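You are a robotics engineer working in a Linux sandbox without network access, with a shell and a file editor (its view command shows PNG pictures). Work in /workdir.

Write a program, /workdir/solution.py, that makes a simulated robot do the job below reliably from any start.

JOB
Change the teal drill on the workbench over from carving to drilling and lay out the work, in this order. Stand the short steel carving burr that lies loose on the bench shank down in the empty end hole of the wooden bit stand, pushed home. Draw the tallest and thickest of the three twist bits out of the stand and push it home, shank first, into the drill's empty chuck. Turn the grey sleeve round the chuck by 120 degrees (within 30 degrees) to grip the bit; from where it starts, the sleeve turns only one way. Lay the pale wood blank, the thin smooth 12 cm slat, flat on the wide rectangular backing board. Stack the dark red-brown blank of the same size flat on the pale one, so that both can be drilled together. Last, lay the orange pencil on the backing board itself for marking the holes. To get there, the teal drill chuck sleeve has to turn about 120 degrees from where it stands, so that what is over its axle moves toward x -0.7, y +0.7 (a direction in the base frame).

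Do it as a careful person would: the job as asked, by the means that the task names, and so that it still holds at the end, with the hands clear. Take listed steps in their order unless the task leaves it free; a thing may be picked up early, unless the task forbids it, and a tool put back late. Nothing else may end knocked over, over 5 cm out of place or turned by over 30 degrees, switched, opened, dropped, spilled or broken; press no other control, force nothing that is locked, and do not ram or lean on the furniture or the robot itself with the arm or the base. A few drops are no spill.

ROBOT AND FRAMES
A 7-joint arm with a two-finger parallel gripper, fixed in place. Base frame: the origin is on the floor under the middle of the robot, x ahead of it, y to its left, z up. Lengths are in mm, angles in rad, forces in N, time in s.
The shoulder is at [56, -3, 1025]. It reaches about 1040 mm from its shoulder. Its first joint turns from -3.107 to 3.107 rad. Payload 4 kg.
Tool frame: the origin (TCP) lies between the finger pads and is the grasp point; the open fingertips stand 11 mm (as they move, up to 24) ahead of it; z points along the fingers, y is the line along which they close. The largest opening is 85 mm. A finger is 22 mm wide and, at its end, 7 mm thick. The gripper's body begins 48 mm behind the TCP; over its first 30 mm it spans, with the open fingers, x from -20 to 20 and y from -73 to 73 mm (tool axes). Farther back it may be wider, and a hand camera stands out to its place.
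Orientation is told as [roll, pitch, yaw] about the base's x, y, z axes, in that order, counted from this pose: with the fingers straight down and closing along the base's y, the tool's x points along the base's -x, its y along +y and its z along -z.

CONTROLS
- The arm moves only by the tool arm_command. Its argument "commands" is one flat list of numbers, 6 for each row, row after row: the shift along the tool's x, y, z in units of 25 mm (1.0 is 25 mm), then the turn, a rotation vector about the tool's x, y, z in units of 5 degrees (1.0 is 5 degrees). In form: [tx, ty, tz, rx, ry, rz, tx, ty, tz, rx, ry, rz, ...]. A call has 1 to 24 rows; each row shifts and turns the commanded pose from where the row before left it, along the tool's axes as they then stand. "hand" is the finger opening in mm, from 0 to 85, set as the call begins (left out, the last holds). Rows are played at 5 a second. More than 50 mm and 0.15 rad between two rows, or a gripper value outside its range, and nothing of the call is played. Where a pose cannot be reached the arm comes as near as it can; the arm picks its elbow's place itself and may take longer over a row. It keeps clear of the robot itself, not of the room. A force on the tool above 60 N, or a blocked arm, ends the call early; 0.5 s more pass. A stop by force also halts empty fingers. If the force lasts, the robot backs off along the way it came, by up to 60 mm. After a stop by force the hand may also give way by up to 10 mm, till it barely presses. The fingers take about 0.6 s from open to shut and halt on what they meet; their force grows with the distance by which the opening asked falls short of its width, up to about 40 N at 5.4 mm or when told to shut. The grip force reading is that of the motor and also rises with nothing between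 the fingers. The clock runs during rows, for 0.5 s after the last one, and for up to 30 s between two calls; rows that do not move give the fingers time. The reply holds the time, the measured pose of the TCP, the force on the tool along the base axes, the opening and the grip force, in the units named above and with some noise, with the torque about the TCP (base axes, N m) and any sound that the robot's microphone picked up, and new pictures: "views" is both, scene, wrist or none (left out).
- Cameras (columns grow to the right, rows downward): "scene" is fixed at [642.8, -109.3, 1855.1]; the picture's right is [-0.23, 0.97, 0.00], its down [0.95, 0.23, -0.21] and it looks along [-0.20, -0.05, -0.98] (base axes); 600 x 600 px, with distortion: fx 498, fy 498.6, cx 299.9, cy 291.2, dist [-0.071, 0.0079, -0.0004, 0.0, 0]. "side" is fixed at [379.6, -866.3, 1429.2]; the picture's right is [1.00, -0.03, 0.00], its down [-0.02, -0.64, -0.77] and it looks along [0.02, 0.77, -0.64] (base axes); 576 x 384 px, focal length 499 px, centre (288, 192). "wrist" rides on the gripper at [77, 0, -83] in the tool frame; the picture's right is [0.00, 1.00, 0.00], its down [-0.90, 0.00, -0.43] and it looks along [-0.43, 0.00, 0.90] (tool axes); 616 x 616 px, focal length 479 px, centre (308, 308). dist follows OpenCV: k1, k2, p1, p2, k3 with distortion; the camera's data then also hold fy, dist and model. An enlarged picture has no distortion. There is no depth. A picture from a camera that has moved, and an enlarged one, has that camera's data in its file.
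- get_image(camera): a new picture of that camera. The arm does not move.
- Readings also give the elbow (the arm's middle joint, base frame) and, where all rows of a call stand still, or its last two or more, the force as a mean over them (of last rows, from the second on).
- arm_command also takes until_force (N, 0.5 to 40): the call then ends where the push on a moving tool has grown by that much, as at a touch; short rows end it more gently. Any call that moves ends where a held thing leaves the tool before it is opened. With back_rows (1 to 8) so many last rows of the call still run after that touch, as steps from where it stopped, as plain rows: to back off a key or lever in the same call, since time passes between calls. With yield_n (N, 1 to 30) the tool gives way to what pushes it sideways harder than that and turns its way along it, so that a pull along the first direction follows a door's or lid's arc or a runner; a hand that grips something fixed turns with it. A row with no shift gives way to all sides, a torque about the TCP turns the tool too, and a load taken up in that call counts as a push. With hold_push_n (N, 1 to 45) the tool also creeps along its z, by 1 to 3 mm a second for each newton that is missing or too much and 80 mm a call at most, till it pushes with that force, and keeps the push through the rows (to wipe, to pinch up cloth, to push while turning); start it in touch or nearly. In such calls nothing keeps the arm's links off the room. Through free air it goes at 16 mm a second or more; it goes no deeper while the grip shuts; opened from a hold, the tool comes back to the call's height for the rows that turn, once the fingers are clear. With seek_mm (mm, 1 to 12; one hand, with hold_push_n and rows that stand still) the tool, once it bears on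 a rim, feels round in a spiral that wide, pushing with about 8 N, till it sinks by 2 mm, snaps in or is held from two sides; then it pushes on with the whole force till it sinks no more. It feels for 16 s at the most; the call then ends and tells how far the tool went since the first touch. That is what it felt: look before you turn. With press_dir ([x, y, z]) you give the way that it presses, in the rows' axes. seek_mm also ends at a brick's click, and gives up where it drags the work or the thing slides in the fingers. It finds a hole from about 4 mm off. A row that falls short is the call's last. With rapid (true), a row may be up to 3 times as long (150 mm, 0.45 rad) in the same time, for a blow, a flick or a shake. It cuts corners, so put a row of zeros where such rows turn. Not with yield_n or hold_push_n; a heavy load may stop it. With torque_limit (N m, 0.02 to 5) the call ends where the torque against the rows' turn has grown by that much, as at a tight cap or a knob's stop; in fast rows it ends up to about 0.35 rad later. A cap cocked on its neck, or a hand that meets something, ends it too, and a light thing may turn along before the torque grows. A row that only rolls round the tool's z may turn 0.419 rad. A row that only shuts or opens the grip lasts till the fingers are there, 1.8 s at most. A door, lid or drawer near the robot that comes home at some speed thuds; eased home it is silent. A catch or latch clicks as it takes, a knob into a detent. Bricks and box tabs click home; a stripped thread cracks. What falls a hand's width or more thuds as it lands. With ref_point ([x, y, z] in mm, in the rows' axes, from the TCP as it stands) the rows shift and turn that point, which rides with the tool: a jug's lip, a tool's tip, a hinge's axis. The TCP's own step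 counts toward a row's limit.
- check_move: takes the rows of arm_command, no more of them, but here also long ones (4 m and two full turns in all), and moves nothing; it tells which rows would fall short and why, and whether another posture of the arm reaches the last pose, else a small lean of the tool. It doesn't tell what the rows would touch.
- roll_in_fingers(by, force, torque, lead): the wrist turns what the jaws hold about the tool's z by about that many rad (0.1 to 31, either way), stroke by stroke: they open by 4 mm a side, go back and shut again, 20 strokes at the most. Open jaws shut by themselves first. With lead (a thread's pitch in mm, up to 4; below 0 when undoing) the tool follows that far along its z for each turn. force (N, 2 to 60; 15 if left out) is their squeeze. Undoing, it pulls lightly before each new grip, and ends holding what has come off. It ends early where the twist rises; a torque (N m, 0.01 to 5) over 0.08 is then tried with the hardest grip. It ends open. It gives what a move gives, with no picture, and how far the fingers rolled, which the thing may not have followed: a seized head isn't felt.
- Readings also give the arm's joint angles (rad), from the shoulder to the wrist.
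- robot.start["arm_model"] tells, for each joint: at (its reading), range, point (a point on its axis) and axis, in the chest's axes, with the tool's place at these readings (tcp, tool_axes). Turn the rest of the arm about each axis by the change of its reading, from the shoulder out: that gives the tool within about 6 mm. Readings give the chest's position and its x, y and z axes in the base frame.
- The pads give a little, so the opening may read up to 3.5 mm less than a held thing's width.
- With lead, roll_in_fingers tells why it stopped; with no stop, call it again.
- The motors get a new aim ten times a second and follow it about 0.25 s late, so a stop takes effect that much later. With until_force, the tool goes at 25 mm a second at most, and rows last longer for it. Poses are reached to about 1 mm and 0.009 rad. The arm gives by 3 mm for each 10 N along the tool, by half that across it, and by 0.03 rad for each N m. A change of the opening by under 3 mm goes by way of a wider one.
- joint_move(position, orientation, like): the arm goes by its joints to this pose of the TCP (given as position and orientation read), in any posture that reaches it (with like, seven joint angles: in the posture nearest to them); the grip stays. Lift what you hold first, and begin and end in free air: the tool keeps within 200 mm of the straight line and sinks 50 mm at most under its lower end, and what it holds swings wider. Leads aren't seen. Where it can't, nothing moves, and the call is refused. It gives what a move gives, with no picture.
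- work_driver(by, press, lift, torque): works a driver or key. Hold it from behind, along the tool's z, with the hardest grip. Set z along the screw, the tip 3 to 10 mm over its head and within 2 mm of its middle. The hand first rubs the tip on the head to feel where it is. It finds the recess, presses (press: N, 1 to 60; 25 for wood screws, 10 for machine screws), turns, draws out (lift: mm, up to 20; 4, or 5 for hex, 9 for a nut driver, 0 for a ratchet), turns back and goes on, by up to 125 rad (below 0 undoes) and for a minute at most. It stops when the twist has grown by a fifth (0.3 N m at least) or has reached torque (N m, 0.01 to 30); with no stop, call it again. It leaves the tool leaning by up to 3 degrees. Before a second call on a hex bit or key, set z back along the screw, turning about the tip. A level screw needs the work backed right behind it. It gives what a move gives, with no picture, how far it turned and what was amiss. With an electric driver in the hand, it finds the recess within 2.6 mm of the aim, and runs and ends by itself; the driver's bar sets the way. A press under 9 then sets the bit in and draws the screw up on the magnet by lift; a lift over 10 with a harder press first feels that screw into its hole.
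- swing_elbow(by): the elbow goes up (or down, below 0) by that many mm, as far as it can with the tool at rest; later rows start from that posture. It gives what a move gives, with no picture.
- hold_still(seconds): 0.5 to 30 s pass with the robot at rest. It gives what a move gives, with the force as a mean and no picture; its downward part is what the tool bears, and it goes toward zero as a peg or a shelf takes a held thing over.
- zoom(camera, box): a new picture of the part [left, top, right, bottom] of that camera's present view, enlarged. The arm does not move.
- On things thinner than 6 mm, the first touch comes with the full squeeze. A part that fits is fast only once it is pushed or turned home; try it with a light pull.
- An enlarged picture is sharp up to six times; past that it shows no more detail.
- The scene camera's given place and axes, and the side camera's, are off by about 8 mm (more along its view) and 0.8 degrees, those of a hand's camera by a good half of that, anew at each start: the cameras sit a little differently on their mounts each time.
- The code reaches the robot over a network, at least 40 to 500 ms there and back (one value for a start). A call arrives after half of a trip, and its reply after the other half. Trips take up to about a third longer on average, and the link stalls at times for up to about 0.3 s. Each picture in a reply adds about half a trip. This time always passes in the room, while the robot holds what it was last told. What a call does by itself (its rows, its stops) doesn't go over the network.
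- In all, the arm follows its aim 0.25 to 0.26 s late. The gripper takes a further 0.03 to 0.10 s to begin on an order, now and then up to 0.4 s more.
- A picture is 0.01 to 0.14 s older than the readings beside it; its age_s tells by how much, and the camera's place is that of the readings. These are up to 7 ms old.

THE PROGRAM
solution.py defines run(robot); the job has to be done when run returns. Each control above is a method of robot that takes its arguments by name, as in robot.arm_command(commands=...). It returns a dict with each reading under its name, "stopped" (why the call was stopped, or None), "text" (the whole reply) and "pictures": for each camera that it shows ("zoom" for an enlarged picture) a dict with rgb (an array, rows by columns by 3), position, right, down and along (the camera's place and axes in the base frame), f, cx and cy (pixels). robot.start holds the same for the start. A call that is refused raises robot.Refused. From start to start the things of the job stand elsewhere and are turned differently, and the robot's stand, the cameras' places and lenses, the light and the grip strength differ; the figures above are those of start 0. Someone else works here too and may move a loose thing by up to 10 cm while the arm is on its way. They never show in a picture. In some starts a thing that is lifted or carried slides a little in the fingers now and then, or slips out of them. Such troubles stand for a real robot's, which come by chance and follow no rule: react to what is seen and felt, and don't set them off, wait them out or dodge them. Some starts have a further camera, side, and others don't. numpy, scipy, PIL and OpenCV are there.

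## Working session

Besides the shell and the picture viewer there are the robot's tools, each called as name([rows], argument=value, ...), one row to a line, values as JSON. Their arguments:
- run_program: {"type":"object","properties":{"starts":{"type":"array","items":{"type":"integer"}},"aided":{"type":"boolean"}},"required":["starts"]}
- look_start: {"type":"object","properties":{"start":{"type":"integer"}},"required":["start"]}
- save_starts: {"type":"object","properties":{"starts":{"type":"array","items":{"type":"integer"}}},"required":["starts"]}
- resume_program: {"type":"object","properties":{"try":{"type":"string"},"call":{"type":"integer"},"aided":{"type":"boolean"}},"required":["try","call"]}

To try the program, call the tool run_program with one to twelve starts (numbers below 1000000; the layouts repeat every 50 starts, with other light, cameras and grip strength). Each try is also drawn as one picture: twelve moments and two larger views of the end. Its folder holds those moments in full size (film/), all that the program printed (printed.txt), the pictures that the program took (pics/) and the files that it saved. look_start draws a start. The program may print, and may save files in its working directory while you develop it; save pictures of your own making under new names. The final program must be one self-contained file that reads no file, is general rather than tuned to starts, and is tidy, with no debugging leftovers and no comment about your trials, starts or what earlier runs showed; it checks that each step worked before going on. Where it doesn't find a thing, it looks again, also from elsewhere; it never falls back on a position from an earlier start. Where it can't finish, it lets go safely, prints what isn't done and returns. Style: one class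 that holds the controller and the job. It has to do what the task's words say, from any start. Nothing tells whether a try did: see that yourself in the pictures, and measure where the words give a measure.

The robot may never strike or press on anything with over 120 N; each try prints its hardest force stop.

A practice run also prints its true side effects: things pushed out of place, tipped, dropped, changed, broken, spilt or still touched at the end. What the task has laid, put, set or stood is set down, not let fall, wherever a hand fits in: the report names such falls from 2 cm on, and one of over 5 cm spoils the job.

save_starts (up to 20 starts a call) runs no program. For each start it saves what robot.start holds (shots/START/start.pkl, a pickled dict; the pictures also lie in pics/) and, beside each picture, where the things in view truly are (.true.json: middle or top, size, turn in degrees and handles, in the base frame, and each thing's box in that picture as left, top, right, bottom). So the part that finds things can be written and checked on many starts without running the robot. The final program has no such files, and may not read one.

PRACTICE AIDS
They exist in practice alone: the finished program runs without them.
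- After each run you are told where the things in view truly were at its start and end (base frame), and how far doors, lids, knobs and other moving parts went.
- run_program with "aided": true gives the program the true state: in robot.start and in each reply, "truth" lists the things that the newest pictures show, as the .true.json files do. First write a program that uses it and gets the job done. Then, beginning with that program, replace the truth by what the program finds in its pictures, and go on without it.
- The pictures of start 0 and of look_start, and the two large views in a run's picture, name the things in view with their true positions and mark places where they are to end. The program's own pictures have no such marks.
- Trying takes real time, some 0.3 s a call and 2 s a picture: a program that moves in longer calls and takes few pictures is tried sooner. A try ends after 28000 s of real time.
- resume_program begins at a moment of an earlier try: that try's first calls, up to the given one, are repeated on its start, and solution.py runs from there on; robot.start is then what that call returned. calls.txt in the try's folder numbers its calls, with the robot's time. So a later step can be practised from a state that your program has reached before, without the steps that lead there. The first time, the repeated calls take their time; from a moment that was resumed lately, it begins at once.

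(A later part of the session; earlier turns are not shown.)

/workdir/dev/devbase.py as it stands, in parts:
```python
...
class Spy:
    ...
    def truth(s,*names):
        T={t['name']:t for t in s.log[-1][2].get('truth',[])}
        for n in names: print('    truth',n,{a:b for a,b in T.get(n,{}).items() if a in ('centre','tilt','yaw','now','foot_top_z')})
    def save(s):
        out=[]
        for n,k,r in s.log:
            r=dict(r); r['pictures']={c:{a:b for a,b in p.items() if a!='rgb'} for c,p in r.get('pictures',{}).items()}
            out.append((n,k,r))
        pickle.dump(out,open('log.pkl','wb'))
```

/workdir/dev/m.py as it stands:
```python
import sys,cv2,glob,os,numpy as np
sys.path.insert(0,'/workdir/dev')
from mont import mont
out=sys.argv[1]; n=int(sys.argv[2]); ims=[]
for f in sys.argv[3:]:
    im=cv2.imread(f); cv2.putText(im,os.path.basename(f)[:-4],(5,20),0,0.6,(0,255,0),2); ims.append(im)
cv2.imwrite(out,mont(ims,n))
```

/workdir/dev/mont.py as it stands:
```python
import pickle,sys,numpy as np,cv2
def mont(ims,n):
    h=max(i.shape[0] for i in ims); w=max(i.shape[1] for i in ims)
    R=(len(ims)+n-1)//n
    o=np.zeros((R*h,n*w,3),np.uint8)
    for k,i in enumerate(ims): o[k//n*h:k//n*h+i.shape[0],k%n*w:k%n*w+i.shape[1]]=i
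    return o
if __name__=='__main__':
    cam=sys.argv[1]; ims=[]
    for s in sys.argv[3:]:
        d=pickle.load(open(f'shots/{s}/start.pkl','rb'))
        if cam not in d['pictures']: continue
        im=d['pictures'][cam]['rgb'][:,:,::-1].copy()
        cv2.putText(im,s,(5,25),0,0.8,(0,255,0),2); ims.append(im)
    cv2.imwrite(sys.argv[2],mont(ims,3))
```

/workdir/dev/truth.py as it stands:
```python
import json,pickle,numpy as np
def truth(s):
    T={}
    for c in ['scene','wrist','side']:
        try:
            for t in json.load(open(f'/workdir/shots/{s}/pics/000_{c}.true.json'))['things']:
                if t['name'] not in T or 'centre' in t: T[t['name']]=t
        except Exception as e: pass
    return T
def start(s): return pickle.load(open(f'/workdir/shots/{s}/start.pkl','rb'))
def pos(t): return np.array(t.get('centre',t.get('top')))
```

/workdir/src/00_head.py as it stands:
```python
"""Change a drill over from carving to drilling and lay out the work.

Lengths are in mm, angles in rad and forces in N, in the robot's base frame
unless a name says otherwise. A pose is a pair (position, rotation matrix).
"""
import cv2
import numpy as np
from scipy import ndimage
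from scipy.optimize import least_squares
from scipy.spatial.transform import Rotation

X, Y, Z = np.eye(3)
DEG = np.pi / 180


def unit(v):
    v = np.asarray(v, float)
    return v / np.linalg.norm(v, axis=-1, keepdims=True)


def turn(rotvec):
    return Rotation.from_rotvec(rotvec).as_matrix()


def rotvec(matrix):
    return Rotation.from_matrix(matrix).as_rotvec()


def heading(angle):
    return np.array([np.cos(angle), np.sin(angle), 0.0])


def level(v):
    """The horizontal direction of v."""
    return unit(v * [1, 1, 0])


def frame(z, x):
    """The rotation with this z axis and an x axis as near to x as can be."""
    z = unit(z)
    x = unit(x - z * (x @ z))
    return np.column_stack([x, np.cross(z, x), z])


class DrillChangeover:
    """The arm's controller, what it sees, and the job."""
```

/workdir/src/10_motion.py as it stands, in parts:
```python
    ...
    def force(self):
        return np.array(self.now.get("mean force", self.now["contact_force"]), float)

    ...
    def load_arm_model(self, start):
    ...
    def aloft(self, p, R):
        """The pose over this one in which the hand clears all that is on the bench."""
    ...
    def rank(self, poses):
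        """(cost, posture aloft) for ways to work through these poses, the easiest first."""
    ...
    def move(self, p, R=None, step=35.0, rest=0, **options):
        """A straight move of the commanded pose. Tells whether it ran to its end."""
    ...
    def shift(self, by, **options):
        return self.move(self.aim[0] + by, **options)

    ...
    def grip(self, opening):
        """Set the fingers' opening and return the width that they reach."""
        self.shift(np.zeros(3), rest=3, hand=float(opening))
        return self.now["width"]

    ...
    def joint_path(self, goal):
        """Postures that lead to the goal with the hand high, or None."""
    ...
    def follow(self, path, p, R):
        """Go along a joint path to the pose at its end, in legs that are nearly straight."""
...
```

```bash
cd /workdir; cut -c1-200 runs/007_start2/printed.txt | head -88; ls runs/007_start2/pics/*.png | xargs -n1 basename | xargs
```

```text
 #1 4.0 joint  [40.1, -398.8, 997.2] F[0.3, 0.2, 0.0] T[-0.01, 0.0, 0.0] w85.2/0.1   [-0.408, 0.361, 1.592, 1.991, -0.559, 0.967, -2.512]
 #2 6.1 arm_c  [39.6, -400.5, 866.2] F[0.1, -0.3, 0.5] T[0.0, -0.01, 0.02] w85.2/0.0   
 #3 7.9 arm_c {'hand': 20.0} [39.6, -400.3, 866.1] F[-0.05, 0.19, -0.04] T[-0.02, 0.01, -0.01] w20.3/0.0   
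 #4 9.1 arm_c  [38.6, -400.1, 829.2] F[0.1, -0.1, 0.8] T[0.01, 0.05, -0.02] w20.3/0.1   
 #5 10.1 arm_c  [40.5, -400.1, 830.5] F[-0.5, -0.4, 0.1] T[0.01, -0.01, -0.02] w20.3/0.1   
 #6 11.1 arm_c  [40.7, -399.1, 830.3] F[0.6, 0.5, -0.4] T[0.0, 0.0, -0.04] w20.3/0.2   
 #7 12.1 arm_c  [39.9, -398.8, 830.5] F[0.5, 0.2, -0.3] T[0.04, -0.01, 0.01] w20.3/0.1   
 #8 13.2 arm_c  [40.5, -399.6, 830.4] F[0.4, -0.4, 0.2] T[-0.02, 0.03, 0.02] w20.3/0.1   
 #9 15.6 arm_c {'until_force': 2.5} [40.3, -399.3, 826.1] F[1.0, 0.4, 1.0] T[-0.01, 0.03, 0.01] w20.3/0.1 stopped in row 9: the force on the tool   
 #10 17.2 arm_c {'hand': 0.0} [40.2, -399.3, 826.2] F[-0.15, 0.04, 0.23] T[0.01, 0.01, -0.02] w6.2/39.4   
end [-23.83   0.13  30.22] [-0.97  0.01  0.25]
 #11 19.2 arm_c {'views': 'wrist'} [41.5, -398.2, 925.7] F[0.0, 0.5, -0.5] T[0.0, 0.02, 0.0] w6.2/39.5   
    truth carving burr {'centre': [41.0, -403.0, 903.0], 'yaw': 178.0, 'tilt': 90, 'foot_top_z': [900.0, 906.0]}
150
 #13 20.7 arm_c  [40.8, -400.0, 996.6] F[0.2, 0.1, -0.1] T[0.07, 0.0, 0.02] w6.2/38.8   
 #14 27.8 joint  [-169.1, -605.7, 1068.9] F[0.1, 0.4, 0.1] T[-0.01, 0.02, 0.05] w6.2/39.3   [-1.358, 0.382, 0.698, 1.955, 0.604, -0.23, -1.381]
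 #15 32.1 joint  [91.2, -512.6, 986.7] F[-0.9, 0.0, -0.3] T[0.0, 0.02, 0.01] w6.2/39.5   [-2.037, 0.593, 0.093, 2.068, 1.592, -1.237, -0.52]
 #16 33.3 joint  [118.0, -468.3, 993.7] F[-0.9, -0.6, 0.2] T[0.01, -0.03, 0.01] w6.2/39.9   [-2.121, 0.641, 0.019, 2.089, 1.71, -1.358, -0.422]
 #17 35.1 arm_c  [118.3, -468.8, 877.6] F[1.0, 0.1, -0.4] T[0.04, 0.03, -0.02] w6.2/39.3   
 #18 35.9 arm_c {'views': 'wrist'} [118.3, -468.8, 877.9] F[0.15, 0.06, 0.22] T[-0.01, -0.04, -0.02] w6.2/38.9   
    truth carving burr {'centre': [138.0, -480.0, 873.0], 'yaw': -19.0, 'tilt': 0, 'foot_top_z': [847.0, 899.0]}
 #20 37.2 arm_c  [118.4, -468.7, 867.2] F[0.2, 0.3, -0.2] T[-0.02, 0.01, 0.03] w6.2/39.0   
 #21 38.2 arm_c  [118.4, -468.7, 867.4] F[0.1, 0.0, -0.2] T[-0.01, -0.04, -0.03] w6.2/39.3   
 #22 39.2 arm_c  [117.2, -468.5, 867.5] F[-0.2, -0.1, 1.0] T[0.01, 0.0, -0.06] w6.2/39.5   
 #23 40.2 arm_c  [118.5, -467.7, 868.5] F[-0.4, -0.1, -0.2] T[0.04, 0.0, 0.0] w6.2/39.6   
 #24 41.2 arm_c  [118.3, -468.9, 868.6] F[-0.4, -0.4, -0.5] T[0.01, 0.0, -0.04] w6.2/39.6   
 #25 42.2 arm_c  [117.7, -468.1, 868.6] F[0.0, -0.4, 1.1] T[-0.03, -0.02, 0.02] w6.2/39.5   
 #26 46.7 arm_c {'until_force': 3} [117.1, -467.7, 852.7] F[0.2, 0.7, -0.5] T[0.0, 0.01, 0.01] w6.2/39.6   
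    truth carving burr {'centre': [137.0, -479.0, 848.0], 'yaw': -19.0, 'tilt': 0, 'foot_top_z': [822.0, 874.0]}
 #28 48.6 arm_c {'hand': 16.0} [117.3, -467.7, 852.7] F[-0.21, -0.06, 0.08] T[0.03, 0.01, 0.03] w15.7/0.1   
    truth carving burr {'centre': [137.0, -479.0, 834.0], 'yaw': -19.0, 'tilt': 0, 'foot_top_z': [808.0, 860.0]}
 #30 50.0 arm_c  [121.3, -469.9, 853.6] F[0.29, 0.28, 0.17] T[0.03, 0.01, 0.03] w15.7/0.1   
 #31 51.6 arm_c {'hand': 0.0} [121.3, -469.9, 853.6] F[0.01, 0.38, -0.21] T[-0.03, -0.02, -0.01] w5.8/39.3   
 #32 53.1 arm_c  [122.1, -470.2, 853.9] F[-0.27, -0.17, 0.02] T[0.0, -0.03, -0.01] w5.8/39.4   
 #33 54.5 arm_c  [122.0, -470.2, 853.8] F[-0.3, 0.26, 2.7] T[0.03, -0.04, 0.01] w5.8/39.2   
 #34 55.9 arm_c  [122.0, -470.2, 853.7] F[-0.21, 0.4, 4.59] T[-0.02, -0.06, 0.02] w5.8/39.3   
 #35 57.3 arm_c  [121.8, -470.3, 853.7] F[0.48, -0.44, 6.34] T[-0.08, -0.15, 0.01] w5.8/39.9   
 #36 58.8 arm_c  [121.7, -470.2, 853.8] F[0.91, -0.96, 4.86] T[-0.03, -0.12, 0.0] w5.8/39.0   
 #37 60.2 arm_c  [121.4, -470.0, 853.4] F[1.24, -0.9, 2.67] T[-0.1, -0.1, 0.02] w5.8/40.0   
 #38 61.7 arm_c  [121.0, -468.5, 853.6] F[0.35, -0.42, 1.01] T[0.0, 0.0, -0.01] w5.8/39.5   
 #39 63.1 arm_c  [121.0, -469.1, 854.6] F[0.22, -0.02, 0.16] T[0.01, 0.03, 0.0] w5.8/39.7   
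 #40 64.5 arm_c  [120.9, -469.5, 856.0] F[0.09, -0.47, -0.14] T[0.0, 0.01, 0.01] w5.8/40.1   
 #41 65.9 arm_c  [120.8, -469.3, 856.7] F[0.12, -0.17, 0.02] T[-0.04, 0.0, -0.01] w5.8/39.5   
 #42 67.3 arm_c  [121.0, -469.2, 857.7] F[0.11, 0.06, -0.38] T[0.02, 0.01, 0.0] w5.8/39.5   
 #43 68.7 arm_c  [121.0, -469.0, 858.8] F[-0.02, 0.1, -0.18] T[0.04, 0.02, 0.04] w5.8/39.3   
 #44 70.1 arm_c  [121.1, -469.2, 859.9] F[0.29, 0.1, -0.11] T[-0.01, 0.01, -0.01] w5.8/39.7   
 #45 71.0 arm_c {'views': 'wrist'} [121.1, -469.2, 859.8] F[0.06, -0.14, -0.16] T[-0.03, -0.04, 0.0] w5.8/39.4   
    truth carving burr {'centre': [137.0, -478.0, 840.0], 'yaw': -19.0, 'tilt': 0, 'foot_top_z': [814.0, 866.0]}
    truth wooden bit stand {'centre': [180.0, -480.0, 817.0], 'yaw': 180.0, 'tilt': 0, 'foot_top_z': [800.0, 834.0]}
 #46 75.0 arm_c {'until_force': 12} [120.6, -469.6, 853.5] F[-0.2, 0.6, 0.2] T[-0.03, -0.03, 0.01] w5.8/39.4 stopped in row 15: the force on the tool  
 #47 76.6 arm_c {'hand': 20.0} [120.6, -469.6, 853.7] F[0.17, 0.2, 0.28] T[0.02, -0.01, -0.03] w20.0/0.1   
 #48 77.4 arm_c  [98.9, -456.4, 863.6] F[0.3, 0.0, -0.2] T[-0.01, 0.01, 0.05] w20.0/0.0   
150
 #49 78.8 arm_c  [99.0, -457.8, 994.1] F[0.5, -0.4, 0.3] T[0.01, 0.03, -0.03] w20.0/0.0   
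 #50 83.2 joint  [122.7, -461.2, 1037.6] F[-0.7, -0.2, 0.2] T[0.03, 0.0, 0.0] w20.0/0.0   [-2.14, 0.337, -0.19, 1.918, 2.122, -1.082, 0.834]
 #51 86.7 joint  [132.0, -459.7, 996.2] F[0.1, -0.5, 0.7] T[0.06, 0.04, -0.04] w20.0/0.1   [-2.162, 0.337, -0.414, 1.913, 2.4, -0.833, 1.747]
 #52 88.1 arm_c  [131.4, -459.8, 939.3] F[-0.3, 0.2, 0.0] T[0.0, 0.01, 0.01] w20.0/0.1   
 #53 88.9 arm_c {'views': 'wrist'} [131.3, -459.9, 939.6] F[-0.38, -0.03, -0.14] T[0.0, 0.0, -0.01] w20.0/0.0   
 #54 90.4 arm_c  [160.1, -476.3, 902.4] F[-0.4, 0.9, -0.1] T[0.0, 0.03, 0.0] w20.0/0.1   
 #55 91.4 arm_c  [159.3, -475.9, 901.7] F[-0.3, -0.8, 0.1] T[-0.01, 0.01, -0.01] w20.0/0.1   
 #56 92.2 arm_c {'views': 'wrist'} [159.3, -476.0, 901.9] F[0.02, -0.17, 0.07] T[0.03, 0.03, 0.02] w20.0/0.1   
 #57 93.9 arm_c {'hand': 0.0} [159.3, -476.0, 901.8] F[0.08, -0.05, 0.03] T[0.03, 0.03, -0.02] w6.1/39.0   
end [54.46  0.1  76.77] [0.64 0.   0.76]
 #58 95.3 arm_c  [159.3, -476.0, 901.8] F[-0.23, -0.2, 0.04] T[-0.01, -0.01, 0.0] w6.1/39.3   
 #59 96.7 arm_c  [159.1, -476.1, 902.8] F[0.22, 0.09, -0.31] T[-0.01, 0.0, 0.02] w6.1/39.0   
 #60 98.1 arm_c  [159.4, -476.1, 903.5] F[-0.17, 0.01, -0.35] T[0.0, 0.05, 0.02] w6.1/39.1   
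 #61 99.5 arm_c  [159.3, -476.0, 904.5] F[0.11, -0.1, -0.2] T[0.02, -0.01, -0.02] w6.1/39.0   
 #62 101.0 arm_c  [159.4, -476.1, 905.6] F[-0.09, 0.16, -0.19] T[0.03, -0.02, 0.04] w6.1/39.4   
 #63 102.4 arm_c  [159.4, -476.1, 905.6] F[-0.19, -0.44, -0.01] T[0.02, 0.03, -0.02] w6.1/39.3   
 #64 105.0 arm_c {'views': 'wrist'} [158.0, -475.9, 946.5] F[-0.2, 0.2, -0.7] T[0.01, -0.02, -0.01] w6.1/38.6   
    truth thick drill bit {'centre': [164.0, -480.0, 902.0], 'yaw': 180.0, 'tilt': 0, 'foot_top_z': [853.0, 951.0]}
    truth wooden bit stand {'centre': [180.0, -480.0, 817.0], 'yaw': 180.0, 'tilt': 0, 'foot_top_z': [800.0, 834.0]}
 #65 106.5 arm_c  [158.2, -475.5, 1069.2] F[0.3, -0.6, -0.6] T[0.01, -0.02, 0.03] w6.1/39.2   
REFUSED joint_move it found no way there; nothing moved
REFUSED joint_move it found no way there; nothing moved
REFUSED joint_move it found no way there; nothing moved
REFUSED joint_move it found no way there; nothing moved
REFUSED joint_move it found no way there; nothing moved
 #66 114.0 joint  [159.0, -690.9, 1524.5] F[-0.5, 0.4, -0.6] T[0.02, 0.04, -0.01] w6.1/38.9   [-1.618, 0.595, -0.042, 1.276, 0.405, -1.323, 1.403]
 #67 120.3 joint  [-66.8, -669.0, 1303.0] F[0.2, 0.1, -0.6] T[-0.01, 0.04, 0.02] w6.1/38.8   [-1.234, 0.909, 0.195, 0.84, -1.492, -1.632, 1.321]
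 #68 124.4 joint  [147.8, -604.3, 994.8] F[-0.9, -0.6, -1.2] T[0.01, -0.01, 0.0] w6.1/39.1   [-0.986, 1.091, 0.377, 0.578, -2.656, -1.817, 1.271]
 #69 126.2 arm_c  [147.6, -604.1, 883.2] F[0.1, 0.4, -0.3] T[-0.03, 0.04, 0.01] w6.1/39.2   
 #70 127.2 arm_c {'views': 'both'} [147.1, -605.0, 843.2] F[0.9, -1.0, 0.9] T[0.0, -0.01, 0.01] w6.1/38.9   
    truth thick drill bit {'centre': [104.0, -605.0, 836.0], 'yaw': -95.0, 'tilt': 87, 'foot_top_z': [830.0, 843.0]}
 #72 128.5 arm_c  [137.0, -604.5, 842.2] F[-0.5, 0.0, -0.5] T[0.02, 0.0, 0.0] w6.1/38.8   
 #73 129.6 arm_c  [137.0, -604.5, 843.1] F[0.4, -0.4, 1.5] T[0.0, -0.07, -0.01] w6.1/38.8   
 #74 130.6 arm_c  [137.4, -603.4, 842.0] F[0.5, 0.1, 0.3] T[-0.01, -0.01, -0.03] w6.1/39.0   
 #75 131.6 arm_c  [138.7, -604.1, 842.5] F[0.4, -0.6, -0.7] T[0.02, 0.01, 0.02] w6.1/39.2   
000_scene.png 000_side.png 000_wrist.png 014_wrist.png 015_zoom.png 023_wrist.png 024_zoom.png 034_wrist.png 036_wrist.png 056_wrist.png 066_wrist.png 070_wrist.png 080_wrist.png 094_scene.png 094_wrist.png 095_zoom.png 104_wrist.png 128_wrist.png 138_wrist.png
```

```bash
cd /workdir/runs/007_start2/pics; python3 /workdir/dev/m.py /tmp/v/a.png 3 066_wrist.png 070_wrist.png 080_wrist.png 094_wrist.png 095_zoom.png 128_wrist.png;  python3 /workdir/dev/m.py /tmp/v/b.png 3 015_zoom.png 024_zoom.png 094_scene.png
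```

```text
(no output)
```

View /tmp/v/a.png

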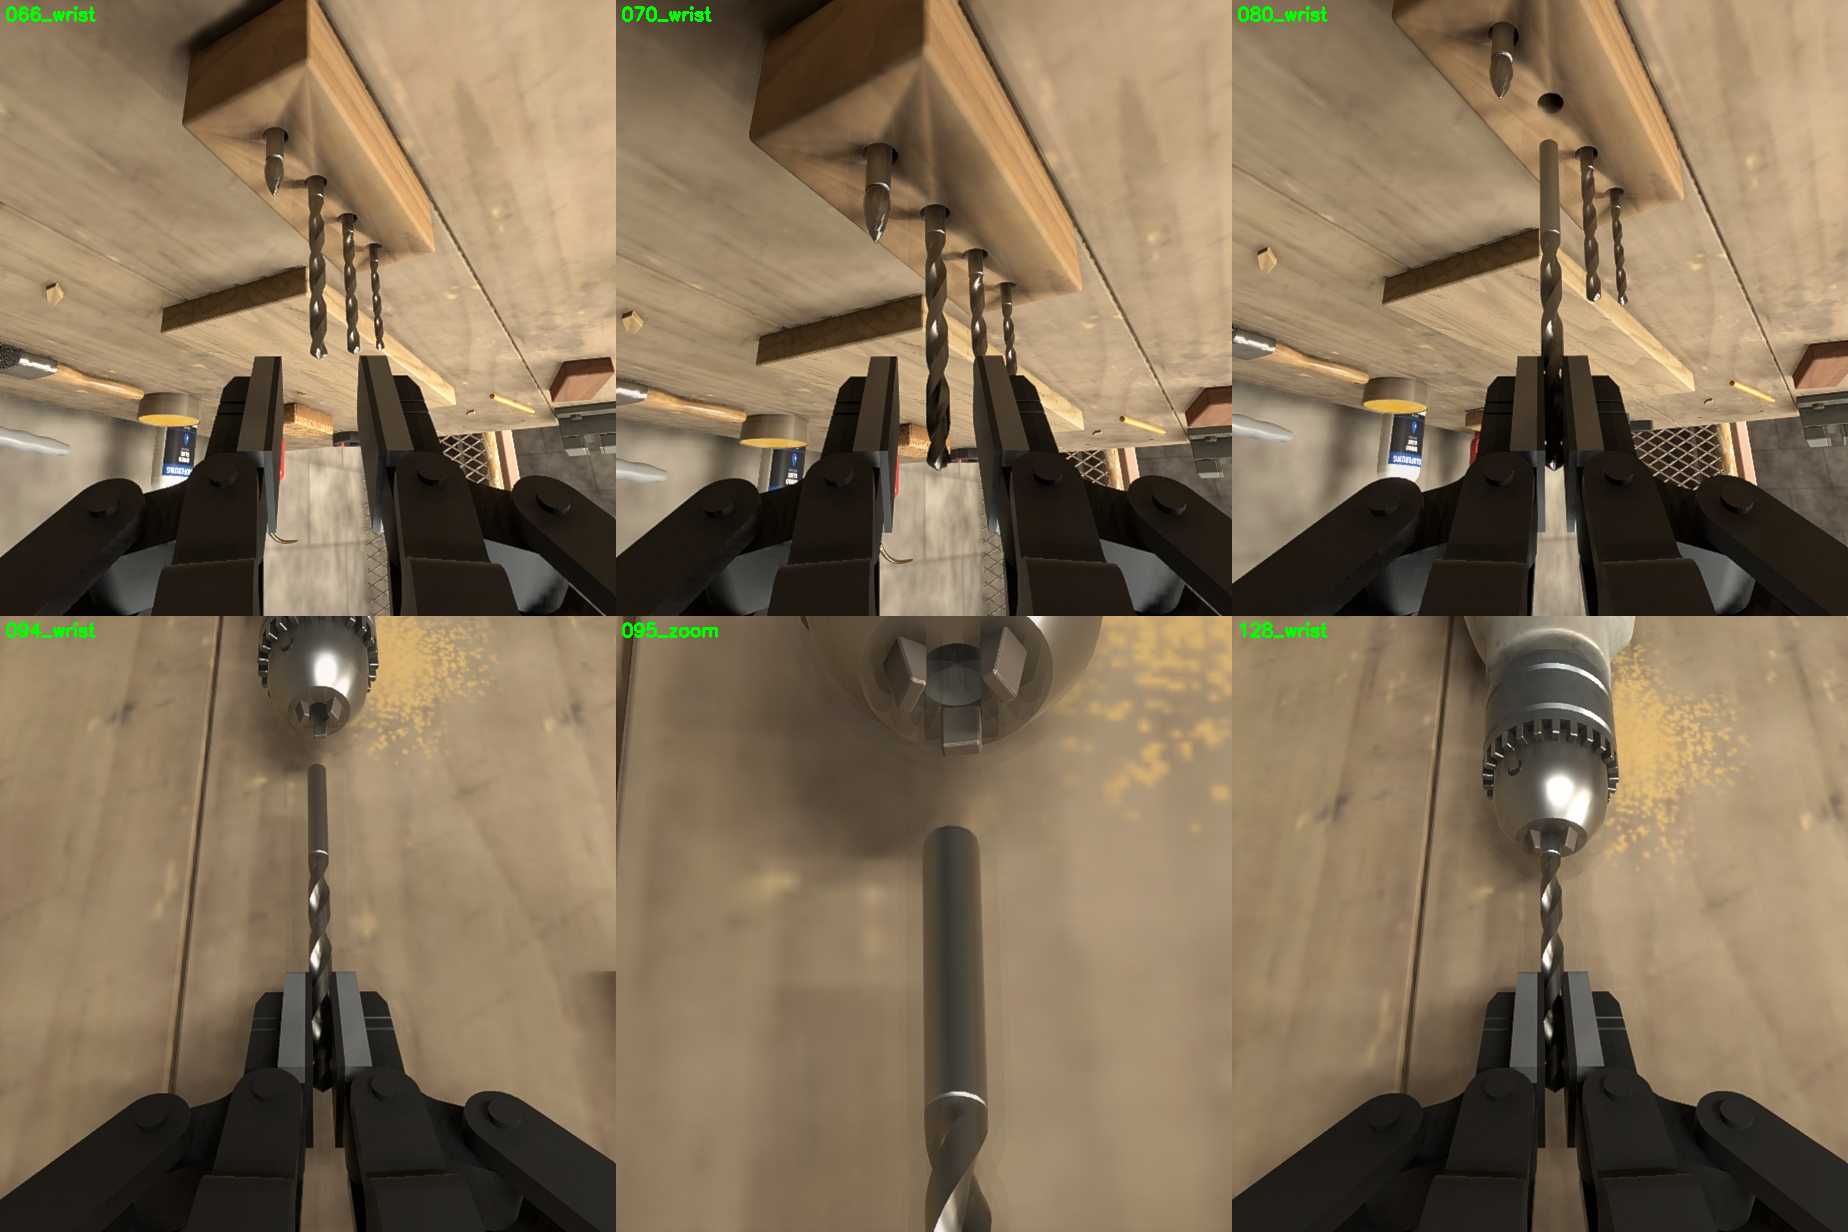

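View /tmp/v/b.png

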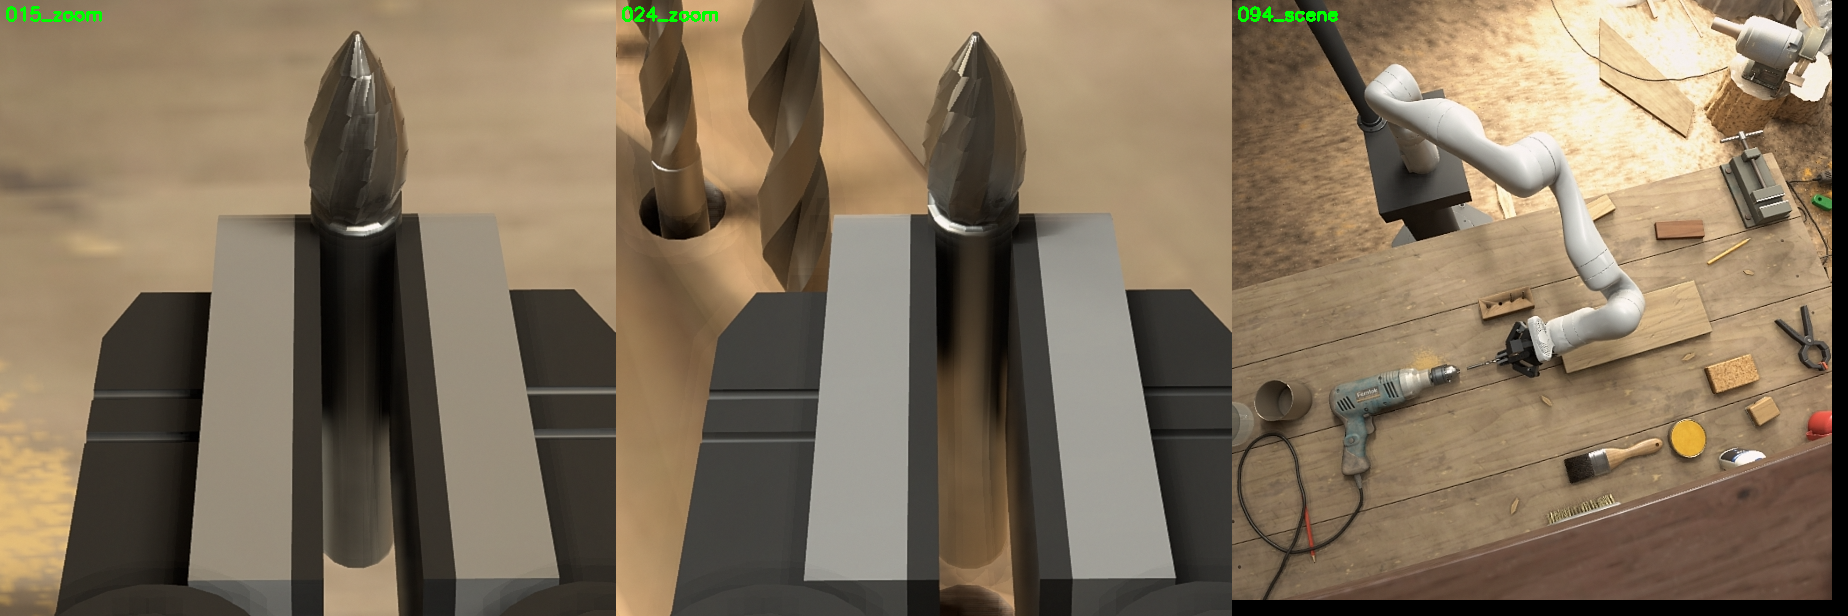

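```bash
cd /workdir; sed -n '103,106p' runs/007_start2/calls.txt; cat > dev/e5.py <<'E'
def run(robot):
    robot=Spy(robot)
    s=DrillChangeover(); s.robot=robot; s.now=robot.start; s.load_arm_model(robot.start); s.aim=s.p,s.R; s.bench=800.; s.load_balls=np.zeros((0,4))
    try: job(s,robot)
    finally: robot.save()
def job(s,robot):
    u,v=X,Y; c=np.array([4,-604,835.])
    for z in range(10):
        s.shift(-u*1,rest=3)
        if s.force@u>14: break
    s.shift(Z*0,views='wrist'); robot.truth('thick drill bit','teal drill')
    for z in range(9):
        s.shift(u*1,rest=3)
    s.shift(Z*0,views='wrist'); robot.truth('thick drill bit','teal drill')
    s.shift(Z*0,rest=4,hold_push_n=15,press_dir=(s.aim[1].T@-u).tolist()); print(s.now['text']); s.aim=s.p,s.R
    s.shift(Z*0,views='wrist'); robot.truth('thick drill bit','teal drill')
    s.grip(20)
    s.shift(-s.R[:,2]*30,views='wrist'); robot.truth('thick drill bit','teal drill')
    a=30*DEG
    R0=frame(-u*np.sin(a)-Z*np.cos(a),-u)
    g=c-u*7
    def pose(r,back=0):
        R=turn(u*r*DEG)@R0; return g-R@[0,0,12-back],R
    s.grip(60)
    s.move(*pose(0,-60),views='wrist')
    s.move(*pose(0),step=10,rest=2,views='wrist')
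    for k in range(3):
        s.grip(0)
        for r in range(-10,-31,-10):
            s.move(*pose(r),rest=2)
        s.shift(Z*0,views='wrist'); robot.truth('teal drill chuck sleeve','teal drill chuck','thick drill bit','teal drill')
        s.grip(55)
        s.move(*pose(0),rest=2,views='wrist'); robot.truth('teal drill chuck sleeve')
E
cat src/00_head.py src/10_motion.py dev/devbase.py dev/e5.py > solution.py
```

```text
103 172.2 s arm_command
104 173.7 s arm_command
105 175.1 s arm_command
106 176.5 s arm_command
```

resume_program(try="007_start2", call=105, aided=true)

```text
start 2: the program ran to its end; ended at 247 s after 49 calls; force stops 0; side effects: none; picture: runs/008_start2/film.png
truly, at the start (base frame, mm): carving burr middle [40.0, -404.0, 803.0], turned 28.0 degrees; fourth stand hole top [138.0, -480.0, 808.0], turned -90.0 degrees; thick drill bit middle [166.0, -480.0, 857.0], turned 180.0 degrees; teal drill chuck mouth top [4.0, -604.0, 835.0], turned 89.0 degrees; teal drill chuck sleeve middle [-9.0, -604.0, 835.0], turned to 0.0 degrees (shut 0.0, open 240.0); pale wood blank middle [444.0, -308.0, 809.0], turned -166.0 degrees; backing board top [450.0, -610.0, 822.0], turned -90.0 degrees; dark wood blank middle [646.0, -410.0, 809.0], turned 168.0 degrees; orange pencil middle [755.0, -494.0, 803.0], turned 14.0 degrees; thin drill bit middle [222.0, -480.0, 847.0], turned 180.0 degrees; medium drill bit middle [194.0, -480.0, 852.0], turned 180.0 degrees; wooden bit stand middle [180.0, -480.0, 817.0], turned 180.0 degrees
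truly, at the end (base frame, mm): carving burr middle [138.0, -480.0, 834.0], turned -30.0 degrees; fourth stand hole top [138.0, -480.0, 808.0], turned -90.0 degrees; thick drill bit middle [38.0, -603.0, 832.0], turned -83.0 degrees; teal drill chuck mouth top [-13.0, -604.0, 835.0], turned 89.0 degrees; teal drill chuck sleeve middle [-25.0, -604.0, 835.0], turned to 87.9 degrees (shut 0.0, open 240.0); pale wood blank middle [444.0, -308.0, 809.0], turned -166.0 degrees; backing board top [450.0, -610.0, 822.0], turned -90.0 degrees; dark wood blank middle [646.0, -410.0, 809.0], turned 168.0 degrees; orange pencil middle [755.0, -494.0, 803.0], turned 14.0 degrees; teal drill chuck middle [-15.0, -604.0, 835.0], turned to 0.3 degrees (shut 0.0, open 360.0); teal drill middle [-163.0, -681.0, 827.0], turned 0.0 degrees; teal drill direction switch middle [-196.0, -647.0, 827.0], slid to -0.0 (shut 0.0, open 6.0); teal drill trigger middle [-203.0, -669.0, 828.0], slid to -0.0 (shut 0.0, open 9.0); wooden bit stand middle [180.0, -480.0, 817.0], turned -180.0 degrees; medium drill bit middle [194.0, -480.0, 852.0], turned -180.0 degrees; wood paring middle [210.0, -720.0, 802.0], turned -60.0 degrees
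truly, parts that move: teal drill chuck sleeve turns from 0 (shut) to 240 (open) degrees: 0 at the start, 0 to 87.9 on the way, 87.9 at the end; teal drill chuck turns from 0 (shut) to 360 (open) degrees: 0 at the start, 0 to 0.3 on the way, 0.3 at the end; teal drill direction switch slides from 0 (shut) to 6 (open) mm: -0 at the start, -0 to -0 on the way, -0 at the end; middle bench drawer slides from 0 (shut) to 360 (open) mm: 0 at the start, 0 to 0 on the way, 0 at the end; teal drill lock button slides from 0 (shut) to 4 (open) mm: -0 at the start, -0 to -0 on the way, -0 at the end; teal drill trigger slides from 0 (shut) to 9 (open) mm: -0 at the start, -0 to -0 on the way, -0 at the end
3, 0.02, 0.01] w55.4/0.0   
    truth teal drill chuck sleeve {'centre': [-25.0, -603.0, 835.0], 'now': 28.9}
 #36 227.3 arm_c {'hand': 0.0} [-0.8, -602.8, 846.0] F[-0.04, 0.33, 0.17] T[0.04, -0.01, 0.03] w42.1/40.3   
 #37 228.8 arm_c  [-0.6, -601.6, 845.9] F[-0.07, -0.09, -0.03] T[-0.01, -0.13, -0.03] w42.1/40.9   
 #38 230.2 arm_c  [-0.8, -599.5, 845.2] F[0.04, 0.29, 0.29] T[0.0, -0.1, -0.25] w42.1/41.1   
 #39 231.6 arm_c  [-0.8, -597.9, 844.3] F[0.32, 0.72, -0.02] T[0.01, -0.25, -0.24] w42.1/41.0   
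 #40 232.4 arm_c {'views': 'wrist'} [-0.8, -597.8, 844.3] F[-0.01, 0.42, 0.14] T[-0.03, -0.18, -0.15] w42.1/41.0   
    truth teal drill chuck sleeve {'centre': [-25.0, -603.0, 835.0], 'now': 58.5}
    truth teal drill chuck {'centre': [-15.0, -603.0, 835.0], 'now': 0.2}
    truth thick drill bit {'centre': [38.0, -602.0, 832.0], 'yaw': -82.0, 'tilt': 96, 'foot_top_z': [823.0, 841.0]}
    truth teal drill {'centre': [-162.0, -681.0, 827.0], 'yaw': 1.0, 'tilt': 6, 'foot_top_z': [779.0, 874.0]}
 #41 234.1 arm_c {'hand': 55.0} [-0.8, -597.7, 844.2] F[0.1, 0.02, -0.3] T[-0.03, -0.03, 0.02] w55.5/0.0   
 #42 236.1 arm_c {'views': 'wrist'} [-1.5, -603.0, 845.1] F[0.13, -0.24, 0.16] T[0.01, 0.03, 0.0] w55.2/0.0   
    truth teal drill chuck sleeve {'centre': [-25.0, -603.0, 835.0], 'now': 58.7}
 #43 237.8 arm_c {'hand': 0.0} [-1.6, -603.1, 846.3] F[0.13, 0.42, 0.14] T[-0.01, 0.0, 0.02] w41.8/40.6   
 #44 239.2 arm_c  [-1.4, -601.7, 846.0] F[0.32, -0.3, 0.01] T[-0.07, -0.02, -0.07] w41.8/40.8   
 #45 240.6 arm_c  [-1.4, -599.5, 845.5] F[0.34, 0.42, 0.17] T[-0.04, 0.1, -0.17] w41.8/40.7   
 #46 242.0 arm_c  [-1.4, -598.8, 844.8] F[0.15, 0.22, 0.1] T[0.01, -0.13, -0.18] w41.8/41.2   
 #47 242.8 arm_c {'views': 'wrist'} [-1.4, -598.8, 844.8] F[0.19, 0.21, 0.08] T[0.04, -0.14, -0.19] w41.8/41.1   
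    truth teal drill chuck sleeve {'centre': [-25.0, -604.0, 835.0], 'now': 87.9}
    truth teal drill chuck {'centre': [-15.0, -604.0, 835.0], 'now': 0.3}
    truth thick drill bit {'centre': [38.0, -603.0, 832.0], 'yaw': -83.0, 'tilt': 96, 'foot_top_z': [823.0, 841.0]}
    truth teal drill {'centre': [-163.0, -681.0, 827.0], 'yaw': 0.0, 'tilt': 6, 'foot_top_z': [779.0, 874.0]}
 #48 244.5 arm_c {'hand': 55.0} [-1.4, -598.7, 844.6] F[0.21, 0.25, -0.13] T[0.01, 0.01, 0.0] w55.3/0.0   
 #49 246.5 arm_c {'views': 'wrist'} [-1.0, -603.8, 845.9] F[0.31, 0.34, 0.39] T[-0.03, -0.01, 0.0] w55.3/0.1   
    truth teal drill chuck sleeve {'centre': [-25.0, -604.0, 835.0], 'now': 87.9}
```

```bash
cd /workdir; ls runs; cut -c1-200 runs/008*/printed.txt | head -66; ls runs/008*/pics/*.png | xargs -n1 basename | xargs
```

```text
003_start2
004_start2
005_start2
006_start2
007_start2
008_start2
 #1 175.5 arm_c  [95.5, -603.8, 843.8] F[2.42, -0.26, -0.31] T[0.01, -0.02, 0.02] w5.8/39.1   
 #2 176.9 arm_c  [95.4, -604.0, 843.9] F[4.2, 0.41, -0.37] T[0.01, -0.05, -0.05] w5.8/39.0   
 #3 178.3 arm_c  [95.3, -603.9, 844.1] F[6.22, 0.33, 0.43] T[0.01, 0.03, -0.05] w5.8/39.1   
 #4 179.7 arm_c  [95.3, -603.9, 844.1] F[6.03, 0.17, 0.17] T[0.01, -0.04, -0.04] w5.8/39.4   
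 #5 181.1 arm_c  [95.3, -603.8, 843.8] F[7.64, 0.38, 0.96] T[0.0, 0.05, -0.05] w5.8/38.2   
 #6 182.5 arm_c  [95.2, -604.0, 843.8] F[9.0, 1.12, 1.26] T[0.05, 0.06, -0.08] w5.8/39.3   
 #7 183.9 arm_c  [95.1, -603.9, 844.1] F[9.9, 0.76, 0.79] T[0.01, 0.03, -0.06] w5.8/38.6   
 #8 185.4 arm_c  [94.6, -604.3, 843.8] F[10.05, 1.08, 1.1] T[0.02, 0.08, -0.08] w5.8/39.1   
 #9 186.8 arm_c  [93.4, -603.9, 843.7] F[10.05, 0.73, 1.65] T[0.03, 0.09, -0.08] w5.8/39.2   
 #10 188.2 arm_c  [93.2, -603.7, 843.7] F[10.77, 0.77, 1.82] T[-0.01, 0.1, -0.06] w5.8/39.1   
 #11 189.0 arm_c {'views': 'wrist'} [93.1, -603.7, 843.6] F[10.74, 1.33, 1.6] T[0.03, 0.04, -0.08] w5.8/38.8   
    truth thick drill bit {'centre': [50.0, -604.0, 837.0], 'yaw': -94.0, 'tilt': 87, 'foot_top_z': [830.0, 843.0]}
    truth teal drill {'centre': [-149.0, -680.0, 827.0], 'yaw': 0.0, 'tilt': 6, 'foot_top_z': [779.0, 874.0]}
 #12 190.5 arm_c  [93.1, -603.7, 843.5] F[10.0, 0.78, 1.62] T[0.06, 0.07, -0.08] w5.8/38.9   
 #13 191.9 arm_c  [93.0, -603.8, 843.4] F[8.68, 0.75, 1.48] T[0.0, 0.07, -0.06] w5.8/39.0   
 #14 193.3 arm_c  [93.0, -604.0, 843.6] F[7.72, 1.27, 0.75] T[0.03, -0.02, -0.12] w5.8/39.1   
 #15 194.7 arm_c  [93.0, -603.8, 843.2] F[6.22, 0.81, 1.17] T[-0.01, 0.12, -0.01] w5.8/38.5   
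 #16 196.2 arm_c  [93.0, -603.8, 843.3] F[5.42, 0.34, 0.09] T[-0.02, -0.03, -0.05] w5.8/39.2   
 #17 197.6 arm_c  [93.0, -603.8, 843.3] F[4.96, 0.22, 0.17] T[-0.02, 0.02, -0.03] w5.8/38.4   
 #18 199.0 arm_c  [93.0, -603.6, 843.3] F[2.56, -0.23, 0.09] T[-0.03, -0.02, 0.01] w5.8/39.4   
 #19 200.4 arm_c  [93.0, -603.6, 843.2] F[1.21, -0.16, -0.36] T[-0.01, -0.06, -0.02] w5.8/38.8   
 #20 201.8 arm_c  [93.5, -604.4, 843.2] F[-0.09, 1.46, -0.54] T[0.02, 0.01, -0.1] w5.8/38.5   
 #21 202.6 arm_c {'views': 'wrist'} [93.5, -604.4, 843.2] F[-0.32, 1.67, 0.45] T[0.0, 0.01, -0.13] w5.8/39.0   
    truth thick drill bit {'centre': [51.0, -604.0, 837.0], 'yaw': -94.0, 'tilt': 88, 'foot_top_z': [830.0, 843.0]}
    truth teal drill {'centre': [-149.0, -680.0, 827.0], 'yaw': 0.0, 'tilt': 6, 'foot_top_z': [779.0, 874.0]}
 #22 204.3 arm_c {'hold_push_n': 15, 'press_dir': [0.65, 0.0, 0.76]} [80.7, -604.8, 843.7] F[5.48, 1.04, 0.32] T[0.02, -0.01, -0.1] w5.8/38.7   
time_s: 204.3
position: [80.7, -604.8, 843.7]
orientation: [-0.002, 0.864, 0.0]
contact_force: [5.3, 1.0, -0.2]
mean force: [5.48, 1.04, 0.32]
wrist_torque: [0.02, -0.01, -0.1]
width: 5.8
gripper_force: 38.7
joint angles: [-1.042, 1.152, 0.332, 0.955, -2.634, -1.412, 1.059]
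elbow: [252.1, -338.6, 1191.8]
joints allow a turn about the tool's z of: [4.189, -2.094]
chest position: [-0.0, 0.0, 1024.8]
chest axes: [[1.0, 0.0, -0.0001], [0.0, 1.0, 0.0], [0.0001, 0.0, 1.0]]
 #23 205.1 arm_c {'views': 'wrist'} [80.6, -604.8, 843.6] F[5.08, 1.05, 0.11] T[0.0, -0.01, -0.07] w5.8/38.6   
    truth thick drill bit {'centre': [38.0, -605.0, 837.0], 'yaw': -94.0, 'tilt': 88, 'foot_top_z': [831.0, 843.0]}
    truth teal drill {'centre': [-161.0, -681.0, 827.0], 'yaw': 0.0, 'tilt': 6, 'foot_top_z': [779.0, 874.0]}
 #24 207.2 arm_c {'hand': 20.0} [80.7, -604.8, 843.6] F[0.19, 0.23, 0.01] T[0.03, -0.03, -0.02] w20.1/0.2   
 #25 208.0 arm_c {'views': 'wrist'} [99.7, -605.2, 862.3] F[0.9, 0.7, -0.2] T[-0.01, 0.0, 0.03] w20.1/0.1   
    truth thick drill bit {'centre': [39.0, -603.0, 832.0], 'yaw': -82.0, 'tilt': 95, 'foot_top_z': [823.0, 841.0]}
    truth teal drill {'centre': [-161.0, -681.0, 827.0], 'yaw': 0.0, 'tilt': 6, 'foot_top_z': [779.0, 874.0]}
 #26 209.9 arm_c {'hand': 60.0} [99.4, -605.1, 862.5] F[-0.13, -0.01, 0.33] T[-0.03, -0.03, -0.02] w59.9/0.1   
 #27 211.3 arm_c {'views': 'wrist'} [30.5, -602.4, 896.7] F[-0.1, -0.7, -0.5] T[0.0, -0.03, -0.03] w59.9/0.0   
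 #28 213.5 arm_c {'views': 'wrist'} [-0.9, -602.8, 844.3] F[0.03, -0.37, -0.08] T[-0.05, -0.01, 0.02] w59.9/0.0   
 #29 215.4 arm_c {'hand': 0.0} [-0.7, -603.0, 844.6] F[0.12, -0.19, 0.2] T[-0.02, 0.03, 0.03] w42.5/40.4   
 #30 217.6 arm_c  [-0.6, -602.0, 844.6] F[0.66, 0.1, -0.1] T[-0.01, -0.16, -0.05] w42.5/40.9   
 #31 219.0 arm_c  [-0.8, -599.1, 844.1] F[0.24, -1.05, -3.31] T[0.01, 0.03, 0.03] w42.5/41.2   
 #32 220.4 arm_c  [-1.5, -598.2, 843.5] F[0.9, 0.39, -1.55] T[-0.03, -0.27, -0.03] w42.5/41.1   
 #33 221.2 arm_c {'views': 'wrist'} [-1.5, -598.2, 843.6] F[1.1, 0.77, -1.12] T[0.04, -0.24, -0.07] w42.5/40.8   
    truth teal drill chuck sleeve {'centre': [-25.0, -603.0, 835.0], 'now': 29.9}
    truth teal drill chuck {'centre': [-15.0, -603.0, 835.0], 'now': 0.3}
    truth thick drill bit {'centre': [38.0, -602.0, 832.0], 'yaw': -82.0, 'tilt': 95, 'foot_top_z': [823.0, 841.0]}
    truth teal drill {'centre': [-162.0, -681.0, 827.0], 'yaw': 1.0, 'tilt': 6, 'foot_top_z': [779.0, 874.0]}
 #34 223.7 arm_c {'hand': 55.0} [-1.5, -598.2, 844.4] F[0.04, -0.01, -0.52] T[0.01, -0.01, 0.01] w55.4/0.1   
 #35 225.7 arm_c {'views': 'wrist'} [-1.0, -602.6, 845.7] F[0.1, 0.17, 0.34] T[-0.03, 0.02, 0.01] w55.4/0.0   
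    truth teal drill chuck sleeve {'centre': [-25.0, -603.0, 835.0], 'now': 28.9}
 #36 227.3 arm_c {'hand': 0.0} [-0.8, -602.8, 846.0] F[-0.04, 0.33, 0.17] T[0.04, -0.01, 0.03] w42.1/40.3   
 #37 228.8 arm_c  [-0.6, -601.6, 845.9] F[-0.07, -0.09, -0.03] T[-0.01, -0.13, -0.03] w42.1/40.9   
 #38 230.2 arm_c  [-0.8, -599.5, 845.2] F[0.04, 0.29, 0.29] T[0.0, -0.1, -0.25] w42.1/41.1   
 #39 231.6 arm_c  [-0.8, -597.9, 844.3] F[0.32, 0.72, -0.02] T[0.01, -0.25, -0.24] w42.1/41.0   
 #40 232.4 arm_c {'views': 'wrist'} [-0.8, -597.8, 844.3] F[-0.01, 0.42, 0.14] T[-0.03, -0.18, -0.15] w42.1/41.0   
143_wrist.png 154_wrist.png 157_wrist.png 159_wrist.png 161_wrist.png 162_wrist.png 168_wrist.png 170_wrist.png 176_wrist.png 178_wrist.png 184_wrist.png 186_wrist.png
```

```bash
cd /workdir/dev; cat ../src/00_head.py ../src/10_motion.py > /tmp/m.py; python3 - <<'E'
exec(open('/tmp/m.py').read())
from truth import *
np.set_printoptions(precision=2,suppress=True,linewidth=200)
L=pickle.load(open('../runs/007_start2/log.pkl','rb'))
class Ref(Exception): pass
class Rb:
    Refused=Ref
    def joint_move(s,**k): print('   jm',np.array(k['position']),np.array(k['like'])); raise Ref()
s=DrillChangeover(); s.robot=Rb(); s.now=L[65][2]; s.load_arm_model(start(2)); s.aim=s.p,s.R; s.bench=800.
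end=np.array([54.46,0.1,76.77]); s.load_balls=np.array([[*end,5]]); u=X;a=50*DEG;c=np.array([4,-604,835.])
R=frame(-u*np.sin(a)-Z*np.cos(a),-u); p0=c-R@end
poses=[(p0+u*50+Z*40,R),(p0+u*50,R),(p0,R)]
print(s.q,s.p)
for c,g in s.rank(poses)[:8]:
    path=s.joint_path(g); print(c,g,path is not None)
    if path is not None:
        try: s.follow(path,*s.aloft(*poses[0]))
        except Ref: pass
E
```

```text
[-2.07  0.26 -0.39  1.75  2.47 -0.98  1.52] [ 158.2 -475.5 1069.2]
3.1182995850845376 [-0.91  1.15  0.75  0.57  0.18  1.78 -1.77] True
   jm [ -97.27 -827.31 1160.03] [-1.46  0.72  0.21  1.13  1.26  0.47 -0.2 ]
3.19756593769773 [-0.94  1.12  0.57  0.57  0.33  1.8  -1.82] True
   jm [ -65.26 -834.81 1168.29] [-1.48  0.71  0.11  1.13  1.35  0.48 -0.23]
3.267821491821806 [-0.88  1.18  0.94  0.57  0.02  1.78 -1.71] True
   jm [-125.17 -821.45 1156.94] [-1.48  0.72  0.27  1.16  1.25  0.4  -0.09]
3.4984524380576976 [-0.99  1.1   0.38  0.57  0.48  1.82 -1.87] True
   jm [ -39.59 -837.78 1170.59] [-1.47  0.72  0.04  1.1   1.38  0.56 -0.34]
3.6491906236042024 [-0.85  1.21  1.11  0.57 -0.13  1.78 -1.65] True
   jm [-160.66 -810.1  1150.15] [-1.46  0.73  0.36  1.16  1.17  0.4  -0.06]
3.93038102045746 [-0.99  1.1   0.38  0.57 -2.66 -1.82  1.27] True
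   jm [ 159.38 -690.73 1524.81] [-1.64  0.59 -0.08  1.28  0.42 -1.31  1.42]
4.0100148891320515 [-1.03  1.09  0.19  0.57  0.64  1.85 -1.92] True
   jm [ -11.05 -842.56 1179.49] [-1.5   0.72 -0.07  1.1   1.46  0.58 -0.37]
4.2612080153865755 [-0.84  1.25  1.29  0.57 -0.28  1.79 -1.6 ] True
   jm [-189.89 -800.89 1147.05] [-1.49  0.73  0.41  1.19  1.16  0.34  0.04]
```

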